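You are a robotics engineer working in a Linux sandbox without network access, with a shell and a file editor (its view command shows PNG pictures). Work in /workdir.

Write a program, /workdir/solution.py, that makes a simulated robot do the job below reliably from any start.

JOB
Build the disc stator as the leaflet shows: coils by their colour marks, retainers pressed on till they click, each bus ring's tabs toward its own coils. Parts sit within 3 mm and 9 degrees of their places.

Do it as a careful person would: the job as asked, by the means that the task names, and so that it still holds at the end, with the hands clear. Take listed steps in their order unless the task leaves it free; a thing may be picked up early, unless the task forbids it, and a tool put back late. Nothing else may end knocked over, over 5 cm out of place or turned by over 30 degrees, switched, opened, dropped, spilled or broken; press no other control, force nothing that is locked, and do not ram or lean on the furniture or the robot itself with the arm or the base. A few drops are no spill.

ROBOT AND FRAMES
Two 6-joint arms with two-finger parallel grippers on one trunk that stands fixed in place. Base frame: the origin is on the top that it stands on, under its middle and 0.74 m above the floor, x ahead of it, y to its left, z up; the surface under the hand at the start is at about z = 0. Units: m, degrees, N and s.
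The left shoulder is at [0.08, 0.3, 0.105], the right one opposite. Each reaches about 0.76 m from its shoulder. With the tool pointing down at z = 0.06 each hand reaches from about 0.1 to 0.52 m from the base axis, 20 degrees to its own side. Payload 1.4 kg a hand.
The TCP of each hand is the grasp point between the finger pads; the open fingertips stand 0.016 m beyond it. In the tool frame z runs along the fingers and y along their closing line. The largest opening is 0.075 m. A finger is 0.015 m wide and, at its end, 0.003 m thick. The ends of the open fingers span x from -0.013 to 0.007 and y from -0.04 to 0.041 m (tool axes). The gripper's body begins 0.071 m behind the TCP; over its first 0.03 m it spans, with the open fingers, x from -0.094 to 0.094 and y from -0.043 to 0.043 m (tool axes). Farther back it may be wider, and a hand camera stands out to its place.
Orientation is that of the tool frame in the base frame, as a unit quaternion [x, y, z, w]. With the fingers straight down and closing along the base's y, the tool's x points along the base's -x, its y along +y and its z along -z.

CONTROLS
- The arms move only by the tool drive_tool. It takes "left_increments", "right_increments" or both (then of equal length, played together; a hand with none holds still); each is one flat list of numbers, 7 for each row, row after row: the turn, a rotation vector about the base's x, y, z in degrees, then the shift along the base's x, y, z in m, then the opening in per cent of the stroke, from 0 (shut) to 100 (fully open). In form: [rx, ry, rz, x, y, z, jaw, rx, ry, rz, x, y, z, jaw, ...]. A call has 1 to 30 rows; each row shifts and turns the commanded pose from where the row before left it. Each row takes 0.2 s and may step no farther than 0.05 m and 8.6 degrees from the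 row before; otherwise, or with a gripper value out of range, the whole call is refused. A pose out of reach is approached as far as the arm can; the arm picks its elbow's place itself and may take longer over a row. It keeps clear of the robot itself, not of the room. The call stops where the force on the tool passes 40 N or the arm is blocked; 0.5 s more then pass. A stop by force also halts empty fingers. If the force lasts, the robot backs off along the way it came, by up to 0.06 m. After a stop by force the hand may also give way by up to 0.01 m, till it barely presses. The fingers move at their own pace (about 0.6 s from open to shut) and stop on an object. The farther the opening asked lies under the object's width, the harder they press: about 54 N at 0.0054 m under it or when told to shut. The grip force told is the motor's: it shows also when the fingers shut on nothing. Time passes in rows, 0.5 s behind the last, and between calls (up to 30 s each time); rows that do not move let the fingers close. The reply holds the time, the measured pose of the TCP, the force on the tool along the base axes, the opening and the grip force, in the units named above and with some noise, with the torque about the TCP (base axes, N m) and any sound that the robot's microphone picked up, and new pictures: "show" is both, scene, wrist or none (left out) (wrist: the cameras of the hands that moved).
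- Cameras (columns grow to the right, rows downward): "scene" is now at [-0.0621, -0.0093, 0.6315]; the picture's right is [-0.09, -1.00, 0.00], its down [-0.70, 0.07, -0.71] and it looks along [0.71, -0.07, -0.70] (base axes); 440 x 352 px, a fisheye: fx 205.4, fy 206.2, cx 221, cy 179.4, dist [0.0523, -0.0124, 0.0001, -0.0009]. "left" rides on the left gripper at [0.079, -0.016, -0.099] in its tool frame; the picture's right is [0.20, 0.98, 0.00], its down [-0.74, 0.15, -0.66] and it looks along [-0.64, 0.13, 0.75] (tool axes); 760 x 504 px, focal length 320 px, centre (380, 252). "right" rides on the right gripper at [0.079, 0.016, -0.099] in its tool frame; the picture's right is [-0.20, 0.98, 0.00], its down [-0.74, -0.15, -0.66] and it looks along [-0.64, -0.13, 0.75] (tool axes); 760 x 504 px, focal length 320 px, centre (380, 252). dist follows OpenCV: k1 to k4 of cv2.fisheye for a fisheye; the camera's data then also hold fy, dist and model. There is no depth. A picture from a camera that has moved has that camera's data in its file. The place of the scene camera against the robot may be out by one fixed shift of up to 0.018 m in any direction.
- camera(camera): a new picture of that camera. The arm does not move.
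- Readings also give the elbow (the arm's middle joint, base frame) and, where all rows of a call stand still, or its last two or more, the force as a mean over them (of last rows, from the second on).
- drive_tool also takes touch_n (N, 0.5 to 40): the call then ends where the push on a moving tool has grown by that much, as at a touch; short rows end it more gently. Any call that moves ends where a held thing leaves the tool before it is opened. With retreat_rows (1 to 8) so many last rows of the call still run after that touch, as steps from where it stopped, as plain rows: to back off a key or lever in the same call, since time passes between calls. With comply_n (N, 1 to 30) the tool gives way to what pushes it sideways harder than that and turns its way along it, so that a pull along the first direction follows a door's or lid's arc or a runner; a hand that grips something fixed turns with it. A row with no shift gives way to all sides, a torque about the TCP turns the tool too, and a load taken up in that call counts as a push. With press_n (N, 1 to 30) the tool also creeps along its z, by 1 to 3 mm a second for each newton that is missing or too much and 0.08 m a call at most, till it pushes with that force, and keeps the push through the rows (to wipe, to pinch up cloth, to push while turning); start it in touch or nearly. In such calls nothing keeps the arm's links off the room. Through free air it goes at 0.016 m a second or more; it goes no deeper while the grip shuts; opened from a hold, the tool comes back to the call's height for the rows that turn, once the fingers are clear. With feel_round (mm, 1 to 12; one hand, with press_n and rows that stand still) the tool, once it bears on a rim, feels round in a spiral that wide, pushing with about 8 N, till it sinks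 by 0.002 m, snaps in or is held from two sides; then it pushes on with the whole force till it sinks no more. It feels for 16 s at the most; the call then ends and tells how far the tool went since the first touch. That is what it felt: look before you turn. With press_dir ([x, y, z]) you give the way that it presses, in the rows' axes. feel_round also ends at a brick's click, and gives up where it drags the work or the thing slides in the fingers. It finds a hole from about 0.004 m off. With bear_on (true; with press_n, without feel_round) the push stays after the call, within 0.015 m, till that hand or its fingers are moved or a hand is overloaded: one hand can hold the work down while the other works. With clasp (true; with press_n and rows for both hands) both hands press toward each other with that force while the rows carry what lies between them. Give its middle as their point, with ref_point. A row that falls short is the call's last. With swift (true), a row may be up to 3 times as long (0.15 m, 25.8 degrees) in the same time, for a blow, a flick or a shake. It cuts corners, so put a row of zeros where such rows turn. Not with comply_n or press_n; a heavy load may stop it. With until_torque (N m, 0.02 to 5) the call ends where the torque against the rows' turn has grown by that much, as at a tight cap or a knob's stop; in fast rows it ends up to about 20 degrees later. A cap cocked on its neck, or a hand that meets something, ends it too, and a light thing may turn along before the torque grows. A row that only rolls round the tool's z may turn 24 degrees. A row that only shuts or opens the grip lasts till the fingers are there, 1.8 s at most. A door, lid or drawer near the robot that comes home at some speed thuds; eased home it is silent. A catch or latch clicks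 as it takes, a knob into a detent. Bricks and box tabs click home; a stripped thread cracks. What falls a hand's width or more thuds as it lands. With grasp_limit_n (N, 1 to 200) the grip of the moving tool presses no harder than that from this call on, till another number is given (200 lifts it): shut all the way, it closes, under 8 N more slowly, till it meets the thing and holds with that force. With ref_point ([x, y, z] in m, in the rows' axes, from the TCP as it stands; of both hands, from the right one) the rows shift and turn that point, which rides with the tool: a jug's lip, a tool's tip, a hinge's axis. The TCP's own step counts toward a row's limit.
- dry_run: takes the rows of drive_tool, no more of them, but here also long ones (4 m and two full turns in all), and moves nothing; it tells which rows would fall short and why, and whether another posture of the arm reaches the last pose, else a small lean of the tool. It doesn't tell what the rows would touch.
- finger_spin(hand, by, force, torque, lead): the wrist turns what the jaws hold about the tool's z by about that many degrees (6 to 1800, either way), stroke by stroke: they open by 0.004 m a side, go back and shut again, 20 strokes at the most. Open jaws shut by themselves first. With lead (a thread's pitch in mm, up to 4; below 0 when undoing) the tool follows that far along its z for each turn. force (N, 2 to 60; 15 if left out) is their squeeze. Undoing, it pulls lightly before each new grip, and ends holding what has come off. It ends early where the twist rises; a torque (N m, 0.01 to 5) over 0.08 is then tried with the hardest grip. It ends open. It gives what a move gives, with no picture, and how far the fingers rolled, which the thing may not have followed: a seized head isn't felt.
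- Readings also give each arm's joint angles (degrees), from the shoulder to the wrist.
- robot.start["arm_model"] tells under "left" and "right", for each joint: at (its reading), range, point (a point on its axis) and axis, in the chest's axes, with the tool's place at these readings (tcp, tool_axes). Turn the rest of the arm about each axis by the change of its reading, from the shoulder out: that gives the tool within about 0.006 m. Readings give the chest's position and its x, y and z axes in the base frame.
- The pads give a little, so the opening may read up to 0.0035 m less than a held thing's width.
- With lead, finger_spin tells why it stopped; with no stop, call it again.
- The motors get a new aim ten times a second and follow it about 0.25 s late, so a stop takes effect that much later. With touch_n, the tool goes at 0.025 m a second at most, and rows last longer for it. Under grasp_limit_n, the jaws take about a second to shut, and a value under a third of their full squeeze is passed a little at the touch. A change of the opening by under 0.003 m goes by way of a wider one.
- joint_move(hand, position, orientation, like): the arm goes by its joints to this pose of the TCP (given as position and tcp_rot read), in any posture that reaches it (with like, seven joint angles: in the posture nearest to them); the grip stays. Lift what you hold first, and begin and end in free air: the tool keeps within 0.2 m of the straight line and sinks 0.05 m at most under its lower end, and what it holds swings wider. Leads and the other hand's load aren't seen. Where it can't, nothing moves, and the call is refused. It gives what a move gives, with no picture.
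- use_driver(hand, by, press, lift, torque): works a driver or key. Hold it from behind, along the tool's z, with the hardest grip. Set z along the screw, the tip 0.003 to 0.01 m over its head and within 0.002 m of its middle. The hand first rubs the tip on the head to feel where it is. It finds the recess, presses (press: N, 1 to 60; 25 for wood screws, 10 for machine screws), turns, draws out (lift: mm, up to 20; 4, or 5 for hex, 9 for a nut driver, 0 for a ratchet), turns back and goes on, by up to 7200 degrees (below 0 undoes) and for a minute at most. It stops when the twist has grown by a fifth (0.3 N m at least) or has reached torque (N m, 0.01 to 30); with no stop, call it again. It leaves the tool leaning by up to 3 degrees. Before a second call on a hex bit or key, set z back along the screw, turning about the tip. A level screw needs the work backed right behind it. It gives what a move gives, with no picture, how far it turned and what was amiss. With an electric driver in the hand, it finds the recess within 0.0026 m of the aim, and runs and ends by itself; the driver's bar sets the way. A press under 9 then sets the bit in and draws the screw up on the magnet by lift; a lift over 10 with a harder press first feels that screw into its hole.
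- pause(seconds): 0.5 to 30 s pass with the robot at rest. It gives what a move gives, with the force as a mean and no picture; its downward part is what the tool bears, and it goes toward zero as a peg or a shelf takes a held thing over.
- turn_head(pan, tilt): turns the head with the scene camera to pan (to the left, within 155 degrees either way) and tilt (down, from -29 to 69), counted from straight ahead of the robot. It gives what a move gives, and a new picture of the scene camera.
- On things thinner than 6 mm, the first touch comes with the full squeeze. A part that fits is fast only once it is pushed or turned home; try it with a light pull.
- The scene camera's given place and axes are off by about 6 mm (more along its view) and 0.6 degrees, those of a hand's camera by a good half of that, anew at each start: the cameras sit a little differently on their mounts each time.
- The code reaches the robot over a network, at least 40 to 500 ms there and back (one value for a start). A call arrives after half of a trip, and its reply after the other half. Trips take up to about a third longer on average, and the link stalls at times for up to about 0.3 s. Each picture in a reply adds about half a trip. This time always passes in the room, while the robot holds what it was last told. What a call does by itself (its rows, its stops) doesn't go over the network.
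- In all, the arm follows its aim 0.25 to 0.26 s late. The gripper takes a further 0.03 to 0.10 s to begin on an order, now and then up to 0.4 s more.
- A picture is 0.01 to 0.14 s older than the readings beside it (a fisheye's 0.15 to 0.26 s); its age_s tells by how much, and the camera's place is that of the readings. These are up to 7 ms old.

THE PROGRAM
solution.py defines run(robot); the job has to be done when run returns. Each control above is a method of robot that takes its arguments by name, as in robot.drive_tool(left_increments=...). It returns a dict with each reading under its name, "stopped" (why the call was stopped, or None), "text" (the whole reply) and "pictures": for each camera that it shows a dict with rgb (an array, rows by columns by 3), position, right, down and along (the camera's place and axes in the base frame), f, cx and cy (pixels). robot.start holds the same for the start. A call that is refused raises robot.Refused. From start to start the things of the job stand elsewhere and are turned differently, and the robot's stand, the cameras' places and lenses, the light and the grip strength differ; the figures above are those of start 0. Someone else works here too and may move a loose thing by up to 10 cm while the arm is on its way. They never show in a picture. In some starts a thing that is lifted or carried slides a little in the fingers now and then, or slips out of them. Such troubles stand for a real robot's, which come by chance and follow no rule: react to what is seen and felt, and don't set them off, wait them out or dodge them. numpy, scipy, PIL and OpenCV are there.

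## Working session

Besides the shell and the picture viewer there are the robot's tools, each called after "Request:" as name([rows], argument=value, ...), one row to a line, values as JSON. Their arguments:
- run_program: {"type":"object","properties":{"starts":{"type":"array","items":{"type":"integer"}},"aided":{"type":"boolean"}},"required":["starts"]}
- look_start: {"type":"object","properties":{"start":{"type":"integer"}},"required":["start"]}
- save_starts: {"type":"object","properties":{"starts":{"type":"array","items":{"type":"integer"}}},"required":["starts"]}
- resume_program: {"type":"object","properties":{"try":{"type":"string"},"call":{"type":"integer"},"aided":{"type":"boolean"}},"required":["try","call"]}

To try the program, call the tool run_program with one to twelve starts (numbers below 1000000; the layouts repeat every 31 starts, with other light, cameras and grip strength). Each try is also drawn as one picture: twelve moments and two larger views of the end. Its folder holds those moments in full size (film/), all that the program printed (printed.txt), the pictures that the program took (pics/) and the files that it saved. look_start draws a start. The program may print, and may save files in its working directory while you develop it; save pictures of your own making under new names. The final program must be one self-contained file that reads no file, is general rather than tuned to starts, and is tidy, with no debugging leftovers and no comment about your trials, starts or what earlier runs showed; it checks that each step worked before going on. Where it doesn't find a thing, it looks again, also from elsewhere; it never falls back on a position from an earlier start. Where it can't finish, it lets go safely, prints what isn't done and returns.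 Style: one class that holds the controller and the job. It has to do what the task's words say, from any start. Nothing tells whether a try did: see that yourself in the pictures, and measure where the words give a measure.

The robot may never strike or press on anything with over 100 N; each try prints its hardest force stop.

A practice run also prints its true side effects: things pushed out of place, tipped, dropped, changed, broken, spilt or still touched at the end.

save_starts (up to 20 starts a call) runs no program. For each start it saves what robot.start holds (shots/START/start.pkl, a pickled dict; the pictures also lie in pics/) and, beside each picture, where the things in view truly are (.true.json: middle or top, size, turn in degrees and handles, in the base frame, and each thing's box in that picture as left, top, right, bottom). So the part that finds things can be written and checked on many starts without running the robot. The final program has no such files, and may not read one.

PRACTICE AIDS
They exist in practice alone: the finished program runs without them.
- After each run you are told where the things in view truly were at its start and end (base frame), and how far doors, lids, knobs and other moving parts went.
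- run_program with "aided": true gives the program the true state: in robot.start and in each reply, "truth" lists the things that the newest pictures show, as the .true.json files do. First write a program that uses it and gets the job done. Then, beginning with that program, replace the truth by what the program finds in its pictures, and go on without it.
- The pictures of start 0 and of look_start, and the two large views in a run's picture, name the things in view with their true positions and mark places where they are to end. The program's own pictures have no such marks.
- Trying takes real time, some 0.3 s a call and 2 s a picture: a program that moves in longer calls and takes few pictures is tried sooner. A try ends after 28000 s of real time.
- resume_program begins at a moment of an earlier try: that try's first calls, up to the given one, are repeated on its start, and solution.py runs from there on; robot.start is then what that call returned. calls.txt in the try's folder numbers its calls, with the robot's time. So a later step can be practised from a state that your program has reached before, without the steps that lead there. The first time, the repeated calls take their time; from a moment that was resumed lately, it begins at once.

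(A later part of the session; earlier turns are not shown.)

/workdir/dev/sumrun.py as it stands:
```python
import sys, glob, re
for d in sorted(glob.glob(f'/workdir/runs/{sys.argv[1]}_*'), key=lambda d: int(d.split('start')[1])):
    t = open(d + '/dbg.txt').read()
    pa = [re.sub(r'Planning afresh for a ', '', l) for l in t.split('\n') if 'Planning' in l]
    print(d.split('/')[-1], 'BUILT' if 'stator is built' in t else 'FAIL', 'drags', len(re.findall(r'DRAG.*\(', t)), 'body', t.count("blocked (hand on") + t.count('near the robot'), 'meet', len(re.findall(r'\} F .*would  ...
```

Request:
run_program(starts=[135,117,136,137,138,139,140,141,142,143,144,145], aided=true)

```text
start 135: the program ran to its end; ended at 760 s after 490 calls; force stops 0; side effects: none; picture: runs/042_start135/film.png
truly, at the start (base frame, m): red coil middle [0.231, 0.291, 0.016], turned -23.0 degrees; yellow coil middle [0.297, 0.355, 0.016], turned 16.0 degrees; blue coil middle [0.173, 0.46, 0.016], turned 72.0 degrees; blue coil middle [0.349, 0.279, 0.016], turned -75.0 degrees; red coil middle [0.391, 0.35, 0.016], turned 93.0 degrees; yellow coil middle [0.486, 0.44, 0.016], turned -147.0 degrees; red bus ring middle [0.447, -0.301, 0.004], turned -175.0 degrees; yellow bus ring middle [0.228, -0.364, 0.004], turned -47.0 degrees; blue bus ring middle [0.114, -0.149, 0.004], turned 10.0 degrees; coil retainer middle [0.238, -0.018, 0.006], turned 177.0 degrees; coil retainer middle [0.228, -0.091, 0.006], turned 133.0 degrees; coil retainer middle [0.32, -0.074, 0.006], turned 62.0 degrees; coil retainer middle [0.425, -0.127, 0.006], turned 35.0 degrees; coil retainer middle [0.424, -0.064, 0.006], turned 167.0 degrees; coil retainer middle [0.478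, -0.11, 0.006], turned -76.0 degrees; leaflet middle [0.601, 0.162, 0.133], turned -86.0 degrees
truly, at the end (base frame, m): red coil middle [0.271, 0.181, 0.026], turned 90.0 degrees; yellow coil middle [0.226, 0.156, 0.026], turned 150.0 degrees; blue coil middle [0.314, 0.155, 0.026], turned 30.0 degrees; blue coil middle [0.226, 0.104, 0.026], turned -151.0 degrees; red coil middle [0.271, 0.079, 0.026], turned -90.0 degrees; yellow coil middle [0.314, 0.105, 0.026], turned -30.0 degrees; red bus ring middle [0.27, 0.13, 0.041], turned -91.0 degrees; yellow bus ring middle [0.27, 0.13, 0.049], turned -30.0 degrees; blue bus ring middle [0.27, 0.13, 0.057], turned -150.0 degrees; coil retainer middle [0.27, 0.181, 0.04], turned 171.0 degrees; coil retainer middle [0.226, 0.156, 0.04], turned 85.0 degrees; coil retainer middle [0.226, 0.105, 0.04], turned 38.0 degrees; coil retainer middle [0.314, 0.156, 0.04], turned -24.0 degrees; coil retainer middle [0.27, 0.079, 0.04], turned 152.0 degrees; coil retainer middle [0.314, 0.105, 0.04], turned -63.0 degrees; stator yoke middle [0.27, 0.13, 0.034], turned -90.0 degrees
#490 The stator is built.
#490 cpu 50 real 1501

start 117: the program ran to its end; ended at 793 s after 505 calls; force stops 0; side effects: none; picture: runs/042_start117/film.png
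truly, at the start (base frame, m): red coil middle [0.32, 0.389, 0.016], turned 15.0 degrees; blue coil middle [0.219, 0.586, 0.016], turned 53.0 degrees; blue coil middle [0.396, 0.291, 0.016], turned 22.0 degrees; red coil middle [0.324, 0.47, 0.016], turned -144.0 degrees; red bus ring middle [0.391, -0.196, 0.004], turned -74.0 degrees; yellow bus ring middle [0.35, -0.375, 0.004], turned -19.0 degrees; blue bus ring middle [0.178, -0.206, 0.004], turned -124.0 degrees; coil retainer middle [0.18, 0.014, 0.006], turned 90.0 degrees; coil retainer middle [0.223, -0.053, 0.006], turned 155.0 degrees; coil retainer middle [0.413, 0.004, 0.006], turned 120.0 degrees; coil retainer middle [0.318, -0.091, 0.006], turned 157.0 degrees; coil retainer middle [0.486, 0.006, 0.006], turned 4.0 degrees; coil retainer middle [0.313, -0.014, 0.006], turned 171.0 degrees; stator yoke middle [0.32, 0.13, 0.034], turned -90.0 degrees; leaflet middle [0.633, 0.078, 0.133], turned -95.0 degrees
truly, at the end (base frame, m): red coil middle [0.321, 0.181, 0.026], turned 90.0 degrees; yellow coil middle [0.277, 0.156, 0.026], turned 150.0 degrees; blue coil middle [0.276, 0.104, 0.026], turned -150.0 degrees; blue coil middle [0.364, 0.155, 0.026], turned 30.0 degrees; red coil middle [0.321, 0.079, 0.026], turned -90.0 degrees; yellow coil middle [0.365, 0.105, 0.026], turned -30.0 degrees; red bus ring middle [0.32, 0.13, 0.041], turned 90.0 degrees; yellow bus ring middle [0.32, 0.13, 0.049], turned -30.0 degrees; blue bus ring middle [0.32, 0.13, 0.057], turned 30.0 degrees; coil retainer middle [0.32, 0.181, 0.04], turned -91.0 degrees; coil retainer middle [0.276, 0.155, 0.04], turned -140.0 degrees; coil retainer middle [0.32, 0.079, 0.04], turned -178.0 degrees; coil retainer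 middle [0.364, 0.104, 0.04], turned -86.0 degrees; coil retainer middle [0.364, 0.155, 0.04], turned -174.0 degrees; coil retainer middle [0.276, 0.104, 0.04], turned 112.0 degrees; stator yoke middle [0.32, 0.13, 0.034], turned -90.0 degrees
#89 Planning afresh for a red coil: it is no longer as it lay.
#170 Planning afresh for a blue coil: it slipped out of the fingers.
#505 The stator is built.
#505 cpu 48 real 1498

start 136: the program ran to its end; ended at 986 s after 546 calls; force stops 0; side effects: none; picture: runs/042_start136/film.png
truly, at the start (base frame, m): red coil middle [0.154, 0.195, 0.016], turned 20.0 degrees; yellow coil middle [0.342, 0.285, 0.016], turned 85.0 degrees; blue coil middle [0.334, 0.519, 0.016], turned -140.0 degrees; blue coil middle [0.449, 0.322, 0.016], turned 0.0 degrees; red coil middle [0.385, 0.414, 0.016], turned 145.0 degrees; yellow coil middle [0.446, 0.502, 0.016], turned 6.0 degrees; red bus ring middle [0.616, -0.147, 0.004], turned 116.0 degrees; yellow bus ring middle [0.436, -0.247, 0.004], turned -173.0 degrees; blue bus ring middle [0.245, -0.223, 0.004], turned -18.0 degrees; coil retainer middle [0.169, 0.066, 0.006], turned 67.0 degrees; coil retainer middle [0.264, -0.147, 0.006], turned -153.0 degrees; coil retainer middle [0.455, 0.108, 0.006], turned -43.0 degrees; coil retainer middle [0.299, -0.068, 0.006], turned 88.0 degrees; coil retainer middle [0.383, -0.033, 0.006], turned 49.0 degrees; coil retainer middle [0.438, -0.147, 0.006], turned 5.0 degrees; stator yoke middle [0.32, 0.13, 0.034], turned -90.0 degrees
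truly, at the end (base frame, m): red coil middle [0.321, 0.079, 0.026], turned -90.0 degrees; yellow coil middle [0.276, 0.156, 0.026], turned 150.0 degrees; blue coil middle [0.365, 0.155, 0.026], turned 30.0 degrees; blue coil middle [0.276, 0.105, 0.026], turned -150.0 degrees; red coil middle [0.321, 0.181, 0.026], turned 90.0 degrees; yellow coil middle [0.365, 0.104, 0.026], turned -30.0 degrees; red bus ring middle [0.32, 0.13, 0.041], turned -90.0 degrees; yellow bus ring middle [0.32, 0.13, 0.049], turned -30.0 degrees; blue bus ring middle [0.32, 0.13, 0.057], turned 30.0 degrees; coil retainer middle [0.32, 0.181, 0.04], turned 176.0 degrees; coil retainer middle [0.364, 0.105, 0.04], turned -2.0 degrees; coil retainer middle [0.276, 0.156, 0.04], turned 31.0 degrees; coil retainer middle [0.276, 0.105, 0.04], turned 92.0 degrees; coil retainer middle [0.32, 0.079, 0.04], turned -109.0 degrees; coil retainer middle [0.364, 0.156, 0.04], turned -40.0 degrees; stator yoke middle [0.32, 0.13, 0.034], turned -90.0 degrees
#228 Planning afresh for a retainer: it is no longer as it lay.
#546 The stator is built.
#546 cpu 56 real 1637

start 137: the program ran to its end; ended at 962 s after 600 calls; force stops 1, the hardest at 40 N; side effects: none; picture: runs/042_start137/film.png
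truly, at the start (base frame, m): red coil middle [0.359, 0.441, 0.016], turned 136.0 degrees; yellow coil middle [0.139, 0.447, 0.016], turned 30.0 degrees; blue coil middle [0.374, 0.669, 0.016], turned -99.0 degrees; blue coil middle [0.473, 0.46, 0.016], turned 151.0 degrees; red coil middle [0.303, 0.532, 0.016], turned 176.0 degrees; yellow coil middle [0.562, 0.652, 0.016], turned -89.0 degrees; red bus ring middle [0.424, -0.06, 0.004], turned -139.0 degrees; yellow bus ring middle [0.479, -0.194, 0.004], turned 42.0 degrees; blue bus ring middle [0.276, -0.047, 0.004], turned 117.0 degrees; coil retainer middle [0.256, 0.154, 0.006], turned -117.0 degrees; coil retainer middle [0.272, 0.082, 0.006], turned 143.0 degrees; coil retainer middle [0.362, 0.101, 0.006], turned -160.0 degrees; coil retainer middle [0.339, 0.051, 0.006], turned 79.0 degrees; coil retainer middle [0.425, 0.126, 0.006], turned -151.0 degrees; coil retainer middle [0.443, 0.069, 0.006], turned -154.0 degrees; stator yoke middle [0.32, 0.28, 0.034], turned -90.0 degrees
truly, at the end (base frame, m): red coil middle [0.321, 0.331, 0.026], turned 90.0 degrees; yellow coil middle [0.364, 0.255, 0.026], turned -30.0 degrees; blue coil middle [0.277, 0.254, 0.026], turned -150.0 degrees; blue coil middle [0.365, 0.305, 0.026], turned 30.0 degrees; red coil middle [0.32, 0.228, 0.026], turned -90.0 degrees; yellow coil middle [0.276, 0.306, 0.026], turned 150.0 degrees; red bus ring middle [0.32, 0.28, 0.041], turned 90.0 degrees; yellow bus ring middle [0.32, 0.28, 0.049], turned -30.0 degrees; blue bus ring middle [0.32, 0.28, 0.057], turned -150.0 degrees; coil retainer middle [0.32, 0.331, 0.04], turned 66.0 degrees; coil retainer middle [0.276, 0.305, 0.04], turned -158.0 degrees; coil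 retainer middle [0.276, 0.254, 0.04], turned -43.0 degrees; coil retainer middle [0.32, 0.229, 0.04], turned 75.0 degrees; coil retainer middle [0.364, 0.254, 0.04], turned -89.0 degrees; coil retainer middle [0.364, 0.305, 0.04], turned -32.0 degrees; stator yoke middle [0.32, 0.28, 0.034], turned -90.0 degrees
#147 Planning afresh for a yellow coil: it is no longer as it lay.
#158 Planning afresh for a yellow coil: it is no longer as it lay.
#169 Planning afresh for a yellow coil: it is no longer as it lay.
#180 Planning afresh for a yellow coil: it is no longer as it lay.
#198 Planning afresh for a yellow coil: it is no longer as it lay.
#211 Planning afresh for a yellow coil: it is no longer as it lay.
#224 Planning afresh for a yellow coil: it is no longer as it lay.
#235 Planning afresh for a yellow coil: it is no longer as it lay.
#600 The stator is built.
#600 cpu 88 real 1682

start 138: the program ran to its end; ended at 688 s after 453 calls; force stops 0; side effects: none; picture: runs/042_start138/film.png
truly, at the start (base frame, m): red coil middle [0.298, 0.229, 0.016], turned -46.0 degrees; yellow coil middle [0.522, 0.117, 0.016], turned -11.0 degrees; blue coil middle [0.188, 0.266, 0.016], turned 33.0 degrees; blue coil middle [0.442, 0.254, 0.016], turned 105.0 degrees; red coil middle [0.42, 0.315, 0.016], turned 79.0 degrees; yellow coil middle [0.33, 0.442, 0.016], turned -110.0 degrees; red bus ring middle [0.433, -0.249, 0.004], turned 158.0 degrees; yellow bus ring middle [0.442, -0.332, 0.004], turned 20.0 degrees; blue bus ring middle [0.337, -0.215, 0.004], turned -120.0 degrees; coil retainer middle [0.162, 0.006, 0.006], turned -64.0 degrees; coil retainer middle [0.262, -0.133, 0.006], turned 169.0 degrees; coil retainer middle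 [0.353, -0.047, 0.006], turned -15.0 degrees; coil retainer middle [0.408, -0.128, 0.006], turned 35.0 degrees; coil retainer middle [0.419, -0.066, 0.006], turned 59.0 degrees; coil retainer middle [0.483, -0.124, 0.006], turned -107.0 degrees; stator yoke middle [0.32, 0.08, 0.034], turned -90.0 degrees
truly, at the end (base frame, m): red coil middle [0.321, 0.029, 0.026], turned -90.0 degrees; yellow coil middle [0.364, 0.054, 0.026], turned -30.0 degrees; blue coil middle [0.277, 0.054, 0.026], turned -150.0 degrees; blue coil middle [0.364, 0.105, 0.026], turned 30.0 degrees; red coil middle [0.321, 0.131, 0.026], turned 90.0 degrees; yellow coil middle [0.276, 0.105, 0.026], turned 150.0 degrees; red bus ring middle [0.32, 0.08, 0.041], turned -90.0 degrees; yellow bus ring middle [0.32, 0.08, 0.049], turned -30.0 degrees; blue bus ring middle [0.32, 0.08, 0.057], turned -150.0 degrees; coil retainer middle [0.32, 0.131, 0.04], turned -65.0 degrees; coil retainer middle [0.276, 0.055, 0.04], turned 167.0 degrees; coil retainer middle [0.276, 0.106, 0.04], turned 8.0 degrees; coil retainer middle [0.364, 0.054, 0.04], turned 89.0 degrees; coil retainer middle [0.364, 0.105, 0.04], turned -155.0 degrees; coil retainer middle [0.32, 0.029, 0.04], turned 56.0 degrees; stator yoke middle [0.32, 0.08, 0.034], turned -90.0 degrees
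#453 The stator is built.
#453 cpu 44 real 1381

start 139: the program ran to its end; ended at 901 s after 517 calls; force stops 0; side effects: none; picture: runs/042_start139/film.png
truly, at the start (base frame, m): red coil middle [0.227, 0.252, 0.016], turned -57.0 degrees; yellow coil middle [0.371, 0.328, 0.016], turned -112.0 degrees; blue coil middle [0.47, 0.169, 0.016], turned 120.0 degrees; red coil middle [0.415, 0.253, 0.016], turned 149.0 degrees; yellow coil middle [0.328, 0.41, 0.016], turned 65.0 degrees; red bus ring middle [0.409, -0.234, 0.004], turned 58.0 degrees; yellow bus ring middle [0.346, -0.353, 0.004], turned 175.0 degrees; blue bus ring middle [0.152, -0.212, 0.004], turned 112.0 degrees; coil retainer middle [0.197, -0.091, 0.006], turned -8.0 degrees; coil retainer middle [0.221, -0.151, 0.006], turned -70.0 degrees; coil retainer middle [0.248, -0.087, 0.006], turned -174.0 degrees; coil retainer middle [0.461, -0.023, 0.006], turned 169.0 degrees; coil retainer middle [0.42, -0.141, 0.006], turned -70.0 degrees; coil retainer middle [0.505, -0.188, 0.006], turned 8.0 degrees; stator yoke middle [0.32, 0.08, 0.034], turned -90.0 degrees; leaflet middle [0.647, 0.2, 0.133], turned -84.0 degrees
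truly, at the end (base frame, m): red coil middle [0.32, 0.029, 0.026], turned -90.0 degrees; yellow coil middle [0.364, 0.055, 0.026], turned -30.0 degrees; blue coil middle [0.364, 0.105, 0.026], turned 30.0 degrees; blue coil middle [0.276, 0.054, 0.026], turned -150.0 degrees; red coil middle [0.321, 0.131, 0.026], turned 90.0 degrees; yellow coil middle [0.276, 0.106, 0.026], turned 151.0 degrees; red bus ring middle [0.32, 0.08, 0.041], turned 90.0 degrees; yellow bus ring middle [0.32, 0.08, 0.049], turned 150.0 degrees; blue bus ring middle [0.32, 0.08, 0.057], turned -150.0 degrees; coil retainer middle [0.32, 0.131, 0.04], turned -95.0 degrees; coil retainer middle [0.276, 0.055, 0.04], turned 23.0 degrees; coil retainer middle [0.276, 0.106, 0.04], turned 125.0 degrees; coil retainer middle [0.32, 0.029, 0.04], turned 147.0 degrees; coil retainer middle [0.364, 0.054, 0.04], turned -132.0 degrees; coil retainer middle [0.364, 0.105, 0.04], turned 82.0 degrees; stator yoke middle [0.32, 0.08, 0.034], turned -90.0 degrees
#517 The stator is built.
#517 cpu 54 real 1614

start 140: the program ran to its end; ended at 712 s after 507 calls; force stops 0; side effects: none; picture: runs/042_start140/film.png
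truly, at the start (base frame, m): red coil middle [0.301, 0.41, 0.016], turned 167.0 degrees; yellow coil middle [0.367, 0.483, 0.016], turned -26.0 degrees; blue coil middle [0.27, 0.529, 0.016], turned -159.0 degrees; blue coil middle [0.383, 0.399, 0.016], turned 102.0 degrees; red coil middle [0.454, 0.359, 0.016], turned 180.0 degrees; yellow coil middle [0.46, 0.52, 0.016], turned -124.0 degrees; red bus ring middle [0.425, -0.225, 0.004], turned 20.0 degrees; yellow bus ring middle [0.458, -0.327, 0.004], turned -57.0 degrees; blue bus ring middle [0.295, -0.171, 0.004], turned 26.0 degrees; coil retainer middle [0.116, 0.061, 0.006], turned 7.0 degrees; coil retainer middle [0.168, -0.008, 0.006], turned -5.0 degrees; coil retainer middle [0.316, 0.034, 0.006], turned -35.0 degrees; coil retainer middle [0.224, 0.003, 0.006], turned 3.0 degrees; coil retainer middle [0.386, -0.038, 0.006], turned 171.0 degrees; coil retainer middle [0.45, -0.017, 0.006], turned 115.0 degrees; stator yoke middle [0.32, 0.18, 0.034], turned -90.0 degrees
truly, at the end (base frame, m): red coil middle [0.321, 0.231, 0.026], turned 90.0 degrees; yellow coil middle [0.276, 0.205, 0.026], turned 150.0 degrees; blue coil middle [0.364, 0.205, 0.026], turned 30.0 degrees; blue coil middle [0.276, 0.154, 0.026], turned -150.0 degrees; red coil middle [0.32, 0.129, 0.026], turned -90.0 degrees; yellow coil middle [0.364, 0.155, 0.026], turned -30.0 degrees; red bus ring middle [0.32, 0.18, 0.041], turned 91.0 degrees; yellow bus ring middle [0.32, 0.18, 0.049], turned -29.0 degrees; blue bus ring middle [0.32, 0.18, 0.057], turned -149.0 degrees; coil retainer middle [0.32, 0.231, 0.04], turned 126.0 degrees; coil retainer middle [0.276, 0.205, 0.04], turned 23.0 degrees; coil retainer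 middle [0.32, 0.129, 0.04], turned -36.0 degrees; coil retainer middle [0.276, 0.154, 0.04], turned -61.0 degrees; coil retainer middle [0.364, 0.154, 0.04], turned -88.0 degrees; coil retainer middle [0.364, 0.205, 0.04], turned -59.0 degrees; stator yoke middle [0.32, 0.18, 0.034], turned -90.0 degrees
#181 Planning afresh for a blue coil: it slipped out of the fingers.
#507 The stator is built.
#507 cpu 46 real 1442

start 141: the program ran to its end; ended at 851 s after 509 calls; force stops 0; side effects: none; picture: runs/042_start141/film.png
truly, at the start (base frame, m): red coil middle [0.227, 0.355, 0.016], turned 96.0 degrees; yellow coil middle [0.048, 0.461, 0.016], turned -62.0 degrees; blue coil middle [0.383, 0.391, 0.016], turned -127.0 degrees; red coil middle [0.479, 0.374, 0.016], turned -76.0 degrees; yellow coil middle [0.458, 0.527, 0.016], turned 78.0 degrees; red bus ring middle [0.502, -0.165, 0.004], turned -140.0 degrees; yellow bus ring middle [0.181, -0.312, 0.004], turned -136.0 degrees; blue bus ring middle [0.132, -0.17, 0.004], turned -35.0 degrees; coil retainer middle [0.184, -0.012, 0.006], turned -117.0 degrees; coil retainer middle [0.088, -0.069, 0.006], turned 106.0 degrees; coil retainer middle [0.361, -0.017, 0.006], turned -154.0 degrees; coil retainer middle [0.348, -0.081, 0.006], turned -5.0 degrees; coil retainer middle [0.276, -0.074, 0.006], turned -25.0 degrees; coil retainer middle [0.416, 0.002, 0.006], turned 178.0 degrees; stator yoke middle [0.27, 0.13, 0.034], turned -90.0 degrees; leaflet middle [0.587, 0.117, 0.133], turned -86.0 degrees
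truly, at the end (base frame, m): red coil middle [0.271, 0.181, 0.026], turned 90.0 degrees; yellow coil middle [0.226, 0.155, 0.026], turned 150.0 degrees; blue coil middle [0.314, 0.155, 0.026], turned 30.0 degrees; blue coil middle [0.226, 0.105, 0.026], turned -150.0 degrees; red coil middle [0.271, 0.079, 0.026], turned -90.0 degrees; yellow coil middle [0.314, 0.104, 0.026], turned -30.0 degrees; red bus ring middle [0.27, 0.13, 0.041], turned -90.0 degrees; yellow bus ring middle [0.27, 0.13, 0.049], turned 150.0 degrees; blue bus ring middle [0.27, 0.13, 0.057], turned 30.0 degrees; coil retainer middle [0.27, 0.181, 0.04], turned 52.0 degrees; coil retainer middle [0.314, 0.104, 0.04], turned 52.0 degrees; coil retainer middle [0.226, 0.104, 0.04], turned 175.0 degrees; coil retainer middle [0.314, 0.155, 0.04], turned 162.0 degrees; coil retainer middle [0.226, 0.155, 0.04], turned -110.0 degrees; coil retainer middle [0.27, 0.079, 0.04], turned -124.0 degrees; stator yoke middle [0.27, 0.13, 0.034], turned -90.0 degrees
#100 Planning afresh for a red coil: it is no longer as it lay.
#509 The stator is built.
#509 cpu 52 real 1567

start 142: the program ran to its end; ended at 843 s after 564 calls; force stops 0; side effects: none; picture: runs/042_start142/film.png
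truly, at the start (base frame, m): red coil middle [0.287, 0.238, 0.016], turned -156.0 degrees; yellow coil middle [0.315, 0.327, 0.016], turned -66.0 degrees; blue coil middle [0.444, 0.187, 0.016], turned 30.0 degrees; red coil middle [0.474, 0.345, 0.016], turned 136.0 degrees; yellow coil middle [0.301, 0.475, 0.016], turned 31.0 degrees; red bus ring middle [0.41, -0.247, 0.004], turned 21.0 degrees; yellow bus ring middle [0.375, -0.39, 0.004], turned -9.0 degrees; blue bus ring middle [0.251, -0.246, 0.004], turned 37.0 degrees; coil retainer middle [0.171, -0.046, 0.006], turned 30.0 degrees; coil retainer middle [0.157, -0.117, 0.006], turned 156.0 degrees; coil retainer middle [0.356, -0.073, 0.006], turned 126.0 degrees; coil retainer middle [0.287, -0.072, 0.006], turned -171.0 degrees; coil retainer middle [0.451, -0.044, 0.006], turned 45.0 degrees; coil retainer middle [0.411, -0.129, 0.006], turned -39.0 degrees; stator yoke middle [0.27, 0.08, 0.034], turned -90.0 degrees; leaflet middle [0.6, 0.083, 0.133], turned -92.0 degrees
truly, at the end (base frame, m): red coil middle [0.27, 0.029, 0.026], turned -89.0 degrees; yellow coil middle [0.226, 0.106, 0.026], turned 150.0 degrees; blue coil middle [0.315, 0.105, 0.026], turned 30.0 degrees; blue coil middle [0.226, 0.054, 0.026], turned -149.0 degrees; red coil middle [0.271, 0.131, 0.026], turned 90.0 degrees; yellow coil middle [0.314, 0.054, 0.026], turned -30.0 degrees; red bus ring middle [0.27, 0.08, 0.041], turned 90.0 degrees; blue bus ring middle [0.27, 0.08, 0.057], turned 30.0 degrees; coil retainer middle [0.226, 0.054, 0.04], turned 90.0 degrees; coil retainer middle [0.226, 0.105, 0.04], turned 39.0 degrees; coil retainer middle [0.27, 0.029, 0.04], turned -100.0 degrees; coil retainer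 middle [0.314, 0.054, 0.04], turned 72.0 degrees; coil retainer middle [0.314, 0.105, 0.04], turned 105.0 degrees; coil retainer middle [0.27, 0.131, 0.04], turned 97.0 degrees; stator yoke middle [0.27, 0.08, 0.034], turned -90.0 degrees
#105 Planning afresh for a red coil: it slipped out of the fingers.
#386 Planning afresh for a retainer: the hand cannot bring it onto that seat as it is held.
#564 The stator is built.
#564 cpu 59 real 1640

start 143: the program ran to its end; ended at 703 s after 480 calls; force stops 0; side effects: none; picture: runs/042_start143/film.png
truly, at the start (base frame, m): red coil middle [0.13, 0.185, 0.016], turned -83.0 degrees; blue coil middle [0.163, 0.455, 0.016], turned 15.0 degrees; blue coil middle [0.26, 0.247, 0.016], turned 22.0 degrees; red coil middle [0.43, 0.281, 0.016], turned -154.0 degrees; yellow coil middle [0.396, 0.367, 0.016], turned -173.0 degrees; red bus ring middle [0.421, -0.268, 0.004], turned -74.0 degrees; yellow bus ring middle [0.357, -0.371, 0.004], turned -90.0 degrees; blue bus ring middle [0.267, -0.319, 0.004], turned -78.0 degrees; coil retainer middle [0.142, 0.011, 0.006], turned 147.0 degrees; coil retainer middle [0.201, -0.167, 0.006], turned -51.0 degrees; coil retainer middle [0.475, 0.003, 0.006], turned 24.0 degrees; coil retainer middle [0.313, -0.128, 0.006], turned 40.0 degrees; coil retainer middle [0.479, -0.058, 0.006], turned -22.0 degrees; coil retainer middle [0.387, -0.094, 0.006], turned 36.0 degrees; stator yoke middle [0.32, 0.08, 0.034], turned -90.0 degrees; leaflet middle [0.662, 0.115, 0.133], turned -88.0 degrees
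truly, at the end (base frame, m): red coil middle [0.321, 0.131, 0.026], turned 90.0 degrees; yellow coil middle [0.277, 0.106, 0.026], turned 150.0 degrees; blue coil middle [0.276, 0.054, 0.026], turned -150.0 degrees; blue coil middle [0.365, 0.105, 0.026], turned 31.0 degrees; red coil middle [0.32, 0.029, 0.026], turned -90.0 degrees; yellow coil middle [0.364, 0.054, 0.026], turned -30.0 degrees; red bus ring middle [0.32, 0.08, 0.041], turned 90.0 degrees; blue bus ring middle [0.32, 0.08, 0.057], turned 30.0 degrees; coil retainer middle [0.32, 0.131, 0.04], turned 125.0 degrees; coil retainer middle [0.276, 0.055, 0.04], turned -45.0 degrees; coil retainer middle [0.364, 0.055, 0.04], turned 142.0 degrees; coil retainer middle [0.276, 0.106, 0.04], turned 69.0 degrees; coil retainer middle [0.364, 0.106, 0.04], turned -96.0 degrees; coil retainer middle [0.32, 0.029, 0.04], turned -174.0 degrees; stator yoke middle [0.32, 0.08, 0.034], turned -90.0 degrees
#206 Planning afresh for a blue coil: it is no longer as it lay.
#480 The stator is built.
#480 cpu 46 real 1434

start 144: the program ran to its end; ended at 889 s after 527 calls; force stops 0; side effects: none; picture: runs/042_start144/film.png
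truly, at the start (base frame, m): red coil middle [0.294, 0.319, 0.016], turned -110.0 degrees; blue coil middle [0.287, 0.585, 0.016], turned 83.0 degrees; blue coil middle [0.471, 0.311, 0.016], turned 166.0 degrees; red coil middle [0.391, 0.38, 0.016], turned -24.0 degrees; yellow coil middle [0.437, 0.461, 0.016], turned 87.0 degrees; red bus ring middle [0.495, -0.166, 0.004], turned -72.0 degrees; yellow bus ring middle [0.323, -0.307, 0.004], turned 167.0 degrees; blue bus ring middle [0.194, -0.22, 0.004], turned 6.0 degrees; coil retainer middle [0.163, -0.028, 0.006], turned -109.0 degrees; coil retainer middle [0.17, 0.057, 0.006], turned -112.0 degrees; coil retainer middle [0.319, 0.005, 0.006], turned -170.0 degrees; coil retainer middle [0.256, -0.029, 0.006], turned -157.0 degrees; coil retainer middle [0.38, -0.039, 0.006], turned 173.0 degrees; coil retainer middle [0.341, -0.131, 0.006], turned -88.0 degrees; stator yoke middle [0.32, 0.18, 0.034], turned -90.0 degrees; leaflet middle [0.64, 0.259, 0.133], turned -84.0 degrees
truly, at the end (base frame, m): red coil middle [0.32, 0.129, 0.026], turned -90.0 degrees; yellow coil middle [0.276, 0.206, 0.026], turned 150.0 degrees; blue coil middle [0.364, 0.205, 0.026], turned 30.0 degrees; blue coil middle [0.276, 0.154, 0.026], turned -150.0 degrees; red coil middle [0.321, 0.231, 0.026], turned 90.0 degrees; yellow coil middle [0.364, 0.155, 0.026], turned -30.0 degrees; red bus ring middle [0.32, 0.18, 0.041], turned 90.0 degrees; yellow bus ring middle [0.32, 0.18, 0.049], turned 150.0 degrees; blue bus ring middle [0.32, 0.18, 0.057], turned -150.0 degrees; coil retainer middle [0.276, 0.206, 0.04], turned 9.0 degrees; coil retainer middle [0.32, 0.231, 0.04], turned 61.0 degrees; coil retainer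 middle [0.32, 0.129, 0.04], turned -177.0 degrees; coil retainer middle [0.276, 0.155, 0.04], turned 141.0 degrees; coil retainer middle [0.364, 0.155, 0.04], turned 80.0 degrees; coil retainer middle [0.364, 0.206, 0.04], turned -117.0 degrees; stator yoke middle [0.32, 0.18, 0.034], turned -90.0 degrees
#527 The stator is built.
#527 cpu 54 real 1591

start 145: the program ran to its end; ended at 698 s after 506 calls; force stops 0; side effects: none; picture: runs/042_start145/film.png
truly, at the start (base frame, m): red coil middle [0.263, 0.229, 0.016], turned -78.0 degrees; yellow coil middle [0.232, 0.414, 0.016], turned -107.0 degrees; blue coil middle [0.318, 0.416, 0.016], turned 84.0 degrees; blue coil middle [0.418, 0.237, 0.016], turned -4.0 degrees; red coil middle [0.255, 0.323, 0.016], turned 69.0 degrees; yellow coil middle [0.482, 0.47, 0.016], turned 151.0 degrees; red bus ring middle [0.366, -0.223, 0.004], turned -178.0 degrees; yellow bus ring middle [0.235, -0.347, 0.004], turned -25.0 degrees; blue bus ring middle [0.272, -0.179, 0.004], turned 45.0 degrees; coil retainer middle [0.123, 0.052, 0.006], turned -98.0 degrees; coil retainer middle [0.291, -0.045, 0.006], turned -163.0 degrees; coil retainer middle [0.268, -0.098, 0.006], turned -162.0 degrees; coil retainer middle [0.364, -0.058, 0.006], turned -146.0 degrees; coil retainer middle [0.427, -0.045, 0.006], turned -53.0 degrees; coil retainer middle [0.433, -0.132, 0.006], turned -157.0 degrees; stator yoke middle [0.32, 0.08, 0.034], turned -90.0 degrees
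truly, at the end (base frame, m): red coil middle [0.321, 0.029, 0.026], turned -90.0 degrees; yellow coil middle [0.276, 0.105, 0.026], turned 150.0 degrees; blue coil middle [0.364, 0.105, 0.026], turned 31.0 degrees; blue coil middle [0.276, 0.054, 0.026], turned -150.0 degrees; red coil middle [0.32, 0.131, 0.026], turned 90.0 degrees; yellow coil middle [0.363, 0.054, 0.026], turned -30.0 degrees; red bus ring middle [0.32, 0.08, 0.041], turned -90.0 degrees; yellow bus ring middle [0.32, 0.08, 0.049], turned -30.0 degrees; blue bus ring middle [0.32, 0.08, 0.057], turned 30.0 degrees; coil retainer middle [0.32, 0.131, 0.04], turned 11.0 degrees; coil retainer middle [0.276, 0.054, 0.04], turned -73.0 degrees; coil retainer middle [0.276, 0.105, 0.04], turned -141.0 degrees; coil retainer middle [0.32, 0.029, 0.04], turned -158.0 degrees; coil retainer middle [0.364, 0.105, 0.04], turned -53.0 degrees; coil retainer middle [0.364, 0.054, 0.04], turned -144.0 degrees; stator yoke middle [0.32, 0.08, 0.034], turned -90.0 degrees
#506 The stator is built.
#506 cpu 42 real 1415
```

```bash
cd /workdir; python3 dev/sumrun.py 042; grep -n "" runs/042_start137/dbg.txt | awk -F'#' '{print}' | grep -E "#(1[2-9][0-9]|2[0-5][0-9]) " | cut -c1-220 | head -120
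```

```text
042_start117 BUILT drags 0 body 0 meet 0 ['red coil: it is no longer as it lay.', 'blue coil: it slipped out of the fingers.']
042_start135 BUILT drags 0 body 0 meet 0 []
042_start136 BUILT drags 0 body 0 meet 0 ['retainer: it is no longer as it lay.']
042_start137 BUILT drags 2 body 0 meet 0 ['yellow coil: it is no longer as it lay.', 'yellow coil: it is no longer as it lay.', 'yellow coil: it is no longer as it lay.', 'yellow coil: it is no longer as it lay.', 'yellow coil: it is no longer as it lay.', 'yellow coil: it is no longer as it lay.', 'yellow coil: it is no longer as it lay.', 'yellow coil: it is no longer as it lay.']
042_start138 BUILT drags 0 body 0 meet 0 []
042_start139 BUILT drags 0 body 0 meet 1 []
042_start140 BUILT drags 0 body 0 meet 0 ['blue coil: it slipped out of the fingers.']
042_start141 BUILT drags 0 body 0 meet 1 ['red coil: it is no longer as it lay.']
042_start142 BUILT drags 0 body 0 meet 0 ['red coil: it slipped out of the fingers.', 'retainer: the hand cannot bring it onto that seat as it is held.']
042_start143 BUILT drags 0 body 0 meet 0 ['blue coil: it is no longer as it lay.']
042_start144 BUILT drags 0 body 0 meet 0 []
042_start145 BUILT drags 0 body 0 meet 0 []
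85:  #120 held [ 0.05  0.09 -0.2   0.18 -0.12  0.17] 0.86 66 w 0.0319 
86:     #120 yoke [308.3 281.5   0.9  90.8   0.3] 0.86 279/0.99 230 ERR [ 0.74 -0.83 -0.21  0.23 -0.15  0.08]  cpu 0.0
87:  #123 CHECK -0.51 0.87 84 [ 0.57 -0.69 -0.51 -0.17  0.78  0.48] 
89:#125 t=193.2 choose left yellow coil [130.4 444.1  14.9  31.9   0.3] pitch 0 w 0.033 cost 0.8 cpu 0.1
90:  #127 refind [131.8 445.6  13.9  30.9   0.6] tool [129.8 441.2  69.  -58.4 179.8] cpu 0.1
91:  #130 refind [130.9 444.2  14.6  31.    1.5] tool [132.3 443.8  29.8 -58.9 179.3] cpu 0.1
92:  #133 held [-0.04 -0.05  0.25 -0.49  0.42 -0.18] 1.00 77 w 0.0325 
93:#133 insert left seat [ -25.6  -44.3   23.7 -120.     0. ] held [ -0.   -0.4  14.5 -89.7 179.6]
94:  #135 held [-0.04 -0.16  0.19 -0.13  0.15  0.1 ] 0.96 75 w 0.0325 
95:     #135 yoke [309.7 281.2   0.1  90.9   0.1] 0.77 287/1.00 199 ERR [ 0.53  1.18 36.09 -0.15  0.29 -0.06]  cpu 0.0
96:  #137 held [-0.02 -0.09  0.15  0.03  0.11  0.08] 0.92 72 w 0.0325 
97:     #137 yoke [309.2 279.7   0.3  90.7   0.1] 0.72 260/1.00 204 ERR [-0.65  0.44 24.3   0.15  0.12  0.01]  cpu 0.0
98:  #139 held [-0.   -0.04  0.07 -0.04  0.01 -0.01] 0.96 75 w 0.0325 
99:     #139 yoke [309.2 280.5   0.2  90.9   0. ] 0.78 279/1.00 207 ERR [-0.52  0.04 25.3   0.02  0.05  0.15]  cpu 0.0
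100:  #140 {'touch_n': 6} F [-2.8, 0.3, -0.6] z 0.0421 w 0.0325 stopped in row 12 (left hand): TOUCH
101:  #141 held [ 0.04  0.09 -0.02  0.26 -0.02 -0.1 ] 0.92 72 w 0.0325 
102:     #141 yoke [308.2 280.1   0.6  90.7   0. ] 0.69 254/0.97 232 ERR [-0.05 -0.34 -0.05 -0.04  0.15  0.23]  cpu 0.0
103:  #144 CHECK -0.14 0.98 88 [-0.1  -0.05 -0.14  0.06  0.19  0.42] 
105:#145 t=224.9 choose left yellow coil [561.6 664.3  34.5 -88.1   1.7] pitch 44 w 0.033 cost 32.7 cpu 0.1
106:    #147 notice cpu 1.3 -yellow coil[561.6 664.3  34.5 -88.1   1.7] -unknown thing[516.5 643.6  16.    0.    0. ] +unknown thing[690.3 687.6  16.    0.    0. ]
108:#147 look [561.6 664.3  11.6 -88.1   0. ] 0 yellow coil
109:  #150 notice cpu 1.1 +yellow coil[550.9 657.   19.2 -87.5   0.9]
110:#151 t=237.3 choose left yellow coil [550.9 657.   19.2 -87.5   0.9] pitch 42 w 0.033 cost 44.7 cpu 0.1
111:    #153 notice cpu 0.1 -unknown thing[690.3 687.6  16.    0.    0. ]
112:  #153 refind [550.7 657.7  17.6 -88.7   0.7] tool [ 543.3  655.2   64.6 -177.4  138. ] cpu 0.1
113:  #156 refind [547.6 657.5  15.3 -88.7   0.6] tool [ 544.9  657.8   37.4 -179.7  136.8] cpu 0.1
114:    #158 notice cpu 1.4 -yellow coil[547.6 657.5  15.3 -88.7   0.6] +unknown thing[537.8 657.   16.    0.    0. ]
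116:#158 look [547.6 657.5  15.3 -88.7   0.6] 0 yellow coil
117:  #161 notice cpu 1.0 -unknown thing[537.8 657.   16.    0.    0. ] +yellow coil[551.9 656.4  16.7 -87.8   0.5]
118:#162 t=256.8 choose left yellow coil [551.9 656.4  16.7 -87.8   0.5] pitch 43 w 0.033 cost 59.4 cpu 0.1
119:  #164 refind [550.5 657.2  16.  -88.7   0.8] tool [ 543.9  653.6   65.  -177.5  137.7] cpu 0.1
120:  #167 refind [546.5 658.6  15.  -88.6   0.4] tool [544.5 659.9  37.6 179.9 136.7] cpu 0.1
121:    #169 notice cpu 1.3 -yellow coil[546.5 658.6  15.  -88.6   0.4] +unknown thing[541.2 657.8  16.    0.    0. ]
123:#169 look [546.5 658.6  15.  -88.6   0.4] 0 yellow coil
124:  #172 notice cpu 1.0 -unknown thing[541.2 657.8  16.    0.    0. ] +yellow coil[548.8 657.9  17.7 -87.2   0.8]
125:#173 t=275.7 choose left yellow coil [548.8 657.9  17.7 -87.2   0.8] pitch 42 w 0.033 cost 74.3 cpu 0.1
126:  #175 refind [549.8 657.   16.5 -88.8   0.7] tool [ 541.1  655.4   61.6 -177.4  137.6] cpu 0.1
127:  #178 refind [547.  657.4  15.2 -88.6   0.4] tool [ 542.7  656.5   33.2 -179.2  137. ] cpu 0.1
128:    #180 notice cpu 1.3 -yellow coil[547.  657.4  15.2 -88.6   0.4] +unknown thing[537.  656.7  16.    0.    0. ]
130:#180 look [547.  657.4  15.2 -88.6   0.4] 0 yellow coil
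131:  #183 notice cpu 1.0 -unknown thing[537.  656.7  16.    0.    0. ] +yellow coil[550.2 656.3  17.4 -87.7   0.8]
132:#184 DRAG yellow coil ('[550.2 656.3  17.4 -87.7   0.8]', 'left', '[543.6 651.8  19.9 165.1 150. ]', 'pitch 21', 'lead 0', array([460.93, 595.51])) cpu 2.5
133:  #186 refind [549.5 657.6  17.5 -88.4   0.5] tool [511.5 630.8  79.5 165.8 150.4] cpu 0.1
134:  #188 {'touch_n': 4} F [2.3, 2.0, -0.7] z 0.0942 w 0.0002 stopped in row 3 (left hand): TOUCH
135:  #189 {'press_n': 3, 'press_dir': [0, 0, -1]} F [2.2, 1.8, 2.7] z 0.0352 w 0.0002 
136:    #192 notice cpu 0.7 +unknown thing[539.4 647.2  16.    0.    0. ]
137:#192 look [467.5 600.   11.6 -87.7   0. ] 0 yellow coil
138:  #195 notice cpu 7.3 -blue coil[357.5 668.2  15.9 -98.4   0.7] -unknown thing[539.4 647.2  16.    0.    0. ] +yellow coil[563.6 668.1  38.  -88.2   3.1] +unknown thing[498.9 484.2  16.    0.    0. ] +blue coil[376.2
139:#196 t=321.1 choose left yellow coil [563.6 668.1  38.  -88.2   3.1] pitch 45 w 0.033 cost 96.4 cpu 0.1
140:    #198 notice cpu 1.2 -yellow coil[563.6 668.1  38.  -88.2   3.1] +unknown thing[703.7 690.1  16.    0.    0. ]
142:#198 look [563.6 668.1  11.6 -88.2   0. ] 0 yellow coil
143:  #201 notice cpu 1.1 -unknown thing[498.9 484.2  16.    0.    0. ] +yellow coil[558.6 661.2  29.7 -88.1   0.9]
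144:#202 t=340.1 choose left yellow coil [558.6 661.2  29.7 -88.1   0.9] pitch 44 w 0.033 cost 106.3 cpu 0.1
145:    #204 notice cpu 0.1 -unknown thing[703.7 690.1  16.    0.    0. ]
146:  #204 refind [559.  664.6  33.6 -88.8   3.2] tool [ 553.1  660.6   67.1 -178.4  136.9] cpu 0.1
147:    #207 notice cpu 0.7 -yellow coil[559.  664.6  33.6 -88.8   3.2] +yellow coil[552.  658.4  15.3 -88.1   1.1]
148:  #207 refind [552.  658.4  15.3 -88.1   1.1] tool [551.8 664.3  49.4 179.  134.6] cpu 0.7
149:  #209 refind [546.5 657.7  15.  -88.6   0.3] tool [ 545.6  658.8   34.8 -179.5  135.6] cpu 0.1
150:    #211 notice cpu 1.3 -yellow coil[546.5 657.7  15.  -88.6   0.3] +unknown thing[536.2 656.7  16.    0.    0. ]
152:#211 look [546.5 657.7  15.  -88.6   0.3] 0 yellow coil
153:  #214 notice cpu 1.0 -unknown thing[536.2 656.7  16.    0.    0. ] +yellow coil[550.1 656.5  17.5 -87.5   0.7]
154:#215 t=364.0 choose left yellow coil [550.1 656.5  17.5 -87.5   0.7] pitch 42 w 0.033 cost 119.2 cpu 0.1
155:  #217 refind [550.3 657.4  16.7 -88.7   0.8] tool [ 541.9  656.    64.3 -177.8  137.6] cpu 0.1
156:  #220 refind [548.4 655.8  15.9 -88.9   0.8] tool [ 544.1  655.8   31.7 -179.3  137.3] cpu 0.6
157:  #222 refind [546.5 658.1  15.7 -88.5   0.5] tool [ 542.6  656.6   32.1 -179.7  136.8] cpu 0.6
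158:    #224 notice cpu 1.2 -yellow coil[546.5 658.1  15.7 -88.5   0.5] +unknown thing[543.2 658.   16.    0.    0. ]
160:#224 look [546.5 658.1  15.7 -88.5   0.5] 0 yellow coil
161:  #227 notice cpu 1.0 -unknown thing[543.2 658.   16.    0.    0. ] +yellow coil[551.1 657.1  16.4 -88.2   0.5]
162:#228 t=386.5 choose left yellow coil [551.1 657.1  16.4 -88.2   0.5] pitch 42 w 0.033 cost 135.2 cpu 0.1
163:  #230 refind [550.2 658.   16.3 -88.7   0.9] tool [ 542.6  654.4   64.5 -178.1  138. ] cpu 0.1
164:  #233 refind [547.  657.8  15.3 -88.4   0.4] tool [ 544.   657.9   36.  -179.4  136.9] cpu 0.1
165:    #235 notice cpu 1.5 -yellow coil[547.  657.8  15.3 -88.4   0.4] +unknown thing[535.5 656.8  16.    0.    0. ]
167:#235 look [547.  657.8  15.3 -88.4   0.4] 0 yellow coil
168:  #238 notice cpu 1.1 -unknown thing[535.5 656.8  16.    0.    0. ] +yellow coil[549.8 656.   17.3 -87.3   0.8]
169:#239 DRAG yellow coil ('[549.8 656.   17.3 -87.3   0.8]', 'left', '[ 543.2  651.5   19.9 -145.8  150. ]', 'pitch 30', 'lead 0', array([460.49, 595.21])) cpu 3.0
170:  #241 refind [552.1 655.5  18.3 -88.3   0.4] tool [ 510.3  629.6   76.9 -145.4  151.3] cpu 0.1
171:  #243 {'touch_n': 4} F [-18.5, -13.7, 6.5] z 0.0907 w 0.0 stopped in row 13 (left hand): TOUCH
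172:  #244 {'press_n': 3, 'press_dir': [0, 0, -1]} F [2.3, 1.9, 0.5] z 0.0737 w 0.0 stops so far: 1, the hardest at 40 N | stopped in row 1 (left hand): the force on the tool passed its limit at 40 N (the readings are fr
173:    #247 notice cpu 0.3 +yellow coil[555.4 660.3  19.5 -89.1   0.5]
174:#248 t=424.2 choose left yellow coil [555.4 660.3  19.5 -89.1   0.5] pitch 43 w 0.033 cost 150.0 cpu 0.2
175:  #250 refind [554.7 661.4  22.7 -89.7   1.5] tool [ 548.1  658.5   67.4 -179.7  136.9] cpu 0.1
176:  #253 refind [549.2 658.8  16.2 -89.6   0.6] tool [546.9 660.5  35.1 179.4 136.5] cpu 0.1
177:  #255 refind [547.6 659.4  15.9 -89.4   0.5] tool [542.6 659.5  32.4 179.7 137. ] cpu 0.7
178:  #258 held [ 0.58  1.41 -0.94 -1.21  0.16 -2.24] 0.55 43 w 0.032 
179:#258 set down
```

```bash
cd /workdir; python3 dev/show.py 042_start137 150 156 158p 158 169p 255 258; sed -n 179,200p runs/042_start137/dbg.txt | cut -c1-200; sed -n 186,190p runs/042_start137/calls.txt | cut -c1-400;  sed -n 242,246p runs/042_start137/calls.txt | cut -c1-400
```

```text
156 [('yellow coil', 0.89, 81)]
158p [('yellow coil', 0.53, 43)]
158 [('yellow coil', 0.53, 43)]
169p []
255 [('yellow coil', 0.79, 72)]
258 [('yellow coil', 0.55, 43)]
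#258 set down
  spot [290.  460.   18.2 -56.8  14. ] -> [290.  460.   11.6 -56.8   0. ] pitch 30 cost 2.9 cpu 0.3
  #261 held [ 0.05  0.12 -0.05  0.01  0.16 -0.38] 0.59 46 w 0.032 
  #263 {'touch_n': 4} F [0.5, 0.6, -0.1] z 0.0519 w 0.032 stops so far: 1, the hardest at 40 N | stopped in row 10 (left hand): TOUCH
#268 t=458.2 choose left yellow coil [294.4 464.5  13.6 -54.6   0.5] pitch -0 w 0.033 cost 2.9 cpu 0.1
  #270 refind [296.  465.4  13.8 -54.9   0.8] tool [ 291.7  462.4   68.8 -144.7  179.7] cpu 0.1
  #273 refind [295.  464.9  14.3 -54.9   0.7] tool [ 295.6  464.1   31.5 -145.   179.2] cpu 0.1
  #276 held [-0.02 -0.28 -0.22 -0.37 -0.01 -0.11] 0.99 77 w 0.032 
#276 insert left seat [25.6 44.3 23.7 60.   0. ] held [ -0.    0.1  17.  -90.  179.5]
  #278 held [-0.02 -0.03  0.06 -0.1   0.08 -0.12] 0.95 74 w 0.032 
     #278 yoke [311.6 283.3   0.7  90.8   0.2] 0.87 379/0.99 141 ERR [ 0.44  7.34 35.44  0.62  0.24  0.25]  cpu 0.0
  #280 held [-0.02 -0.01 -0.   -0.01 -0.02  0.02] 0.94 73 w 0.032 
     #280 yoke [311.  283.7   0.5  90.9   0.1] 0.80 346/0.99 164 ERR [-0.1  -0.47 25.25 -0.16 -0.13 -0.5 ]  cpu 0.0
  #281 {'touch_n': 6} F [0.4, -0.9, 3.4] z 0.0457 w 0.032 stops so far: 1, the hardest at 40 N | stopped in row 12 (left hand): TOUCH
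  #282 held [ 0.05  0.02  0.09  0.18  0.05 -0.09] 0.85 66 w 0.032 
     #282 yoke [309.6 283.4   1.4  90.9   0. ] 0.78 340/0.97 202 ERR [-0.15 -1.15 -0.02 -0.16 -0.41 -0.58]  cpu 0.1
  #285 CHECK -0.93 1.00 89 [-0.28 -0.31 -0.93 -0.2   0.09 -0.25] 
Fitted a yellow coil.
#286 t=486.6 choose left blue coil [457.9 461.5  13.2 151.3   0.5] pitch -0 w 0.033 cost 0.8 cpu 0.1
  #289 refind [466.4 462.2  15.  151.9   0.3] tool [ 455.1  460.2   66.3 -119.   179.5] cpu 0.4
  #292 refind [464.8 462.3  14.3 151.8   0.5] tool [ 465.2  461.3   30.7 -118.   179.8] cpu 0.2
  #295 held [-0.05 -1.13  0.65  0.16 -0.06  0.08] 0.99 75 w 0.0325 
186 303.2 s camera
187 305.2 s drive_tool
188 306.6 s drive_tool
189 311.8 s drive_tool
190 314.4 s drive_tool
242 415.6 s drive_tool
243 419.0 s drive_tool
244 419.9 s drive_tool
245 422.4 s drive_tool
246 424.2 s drive_tool
```

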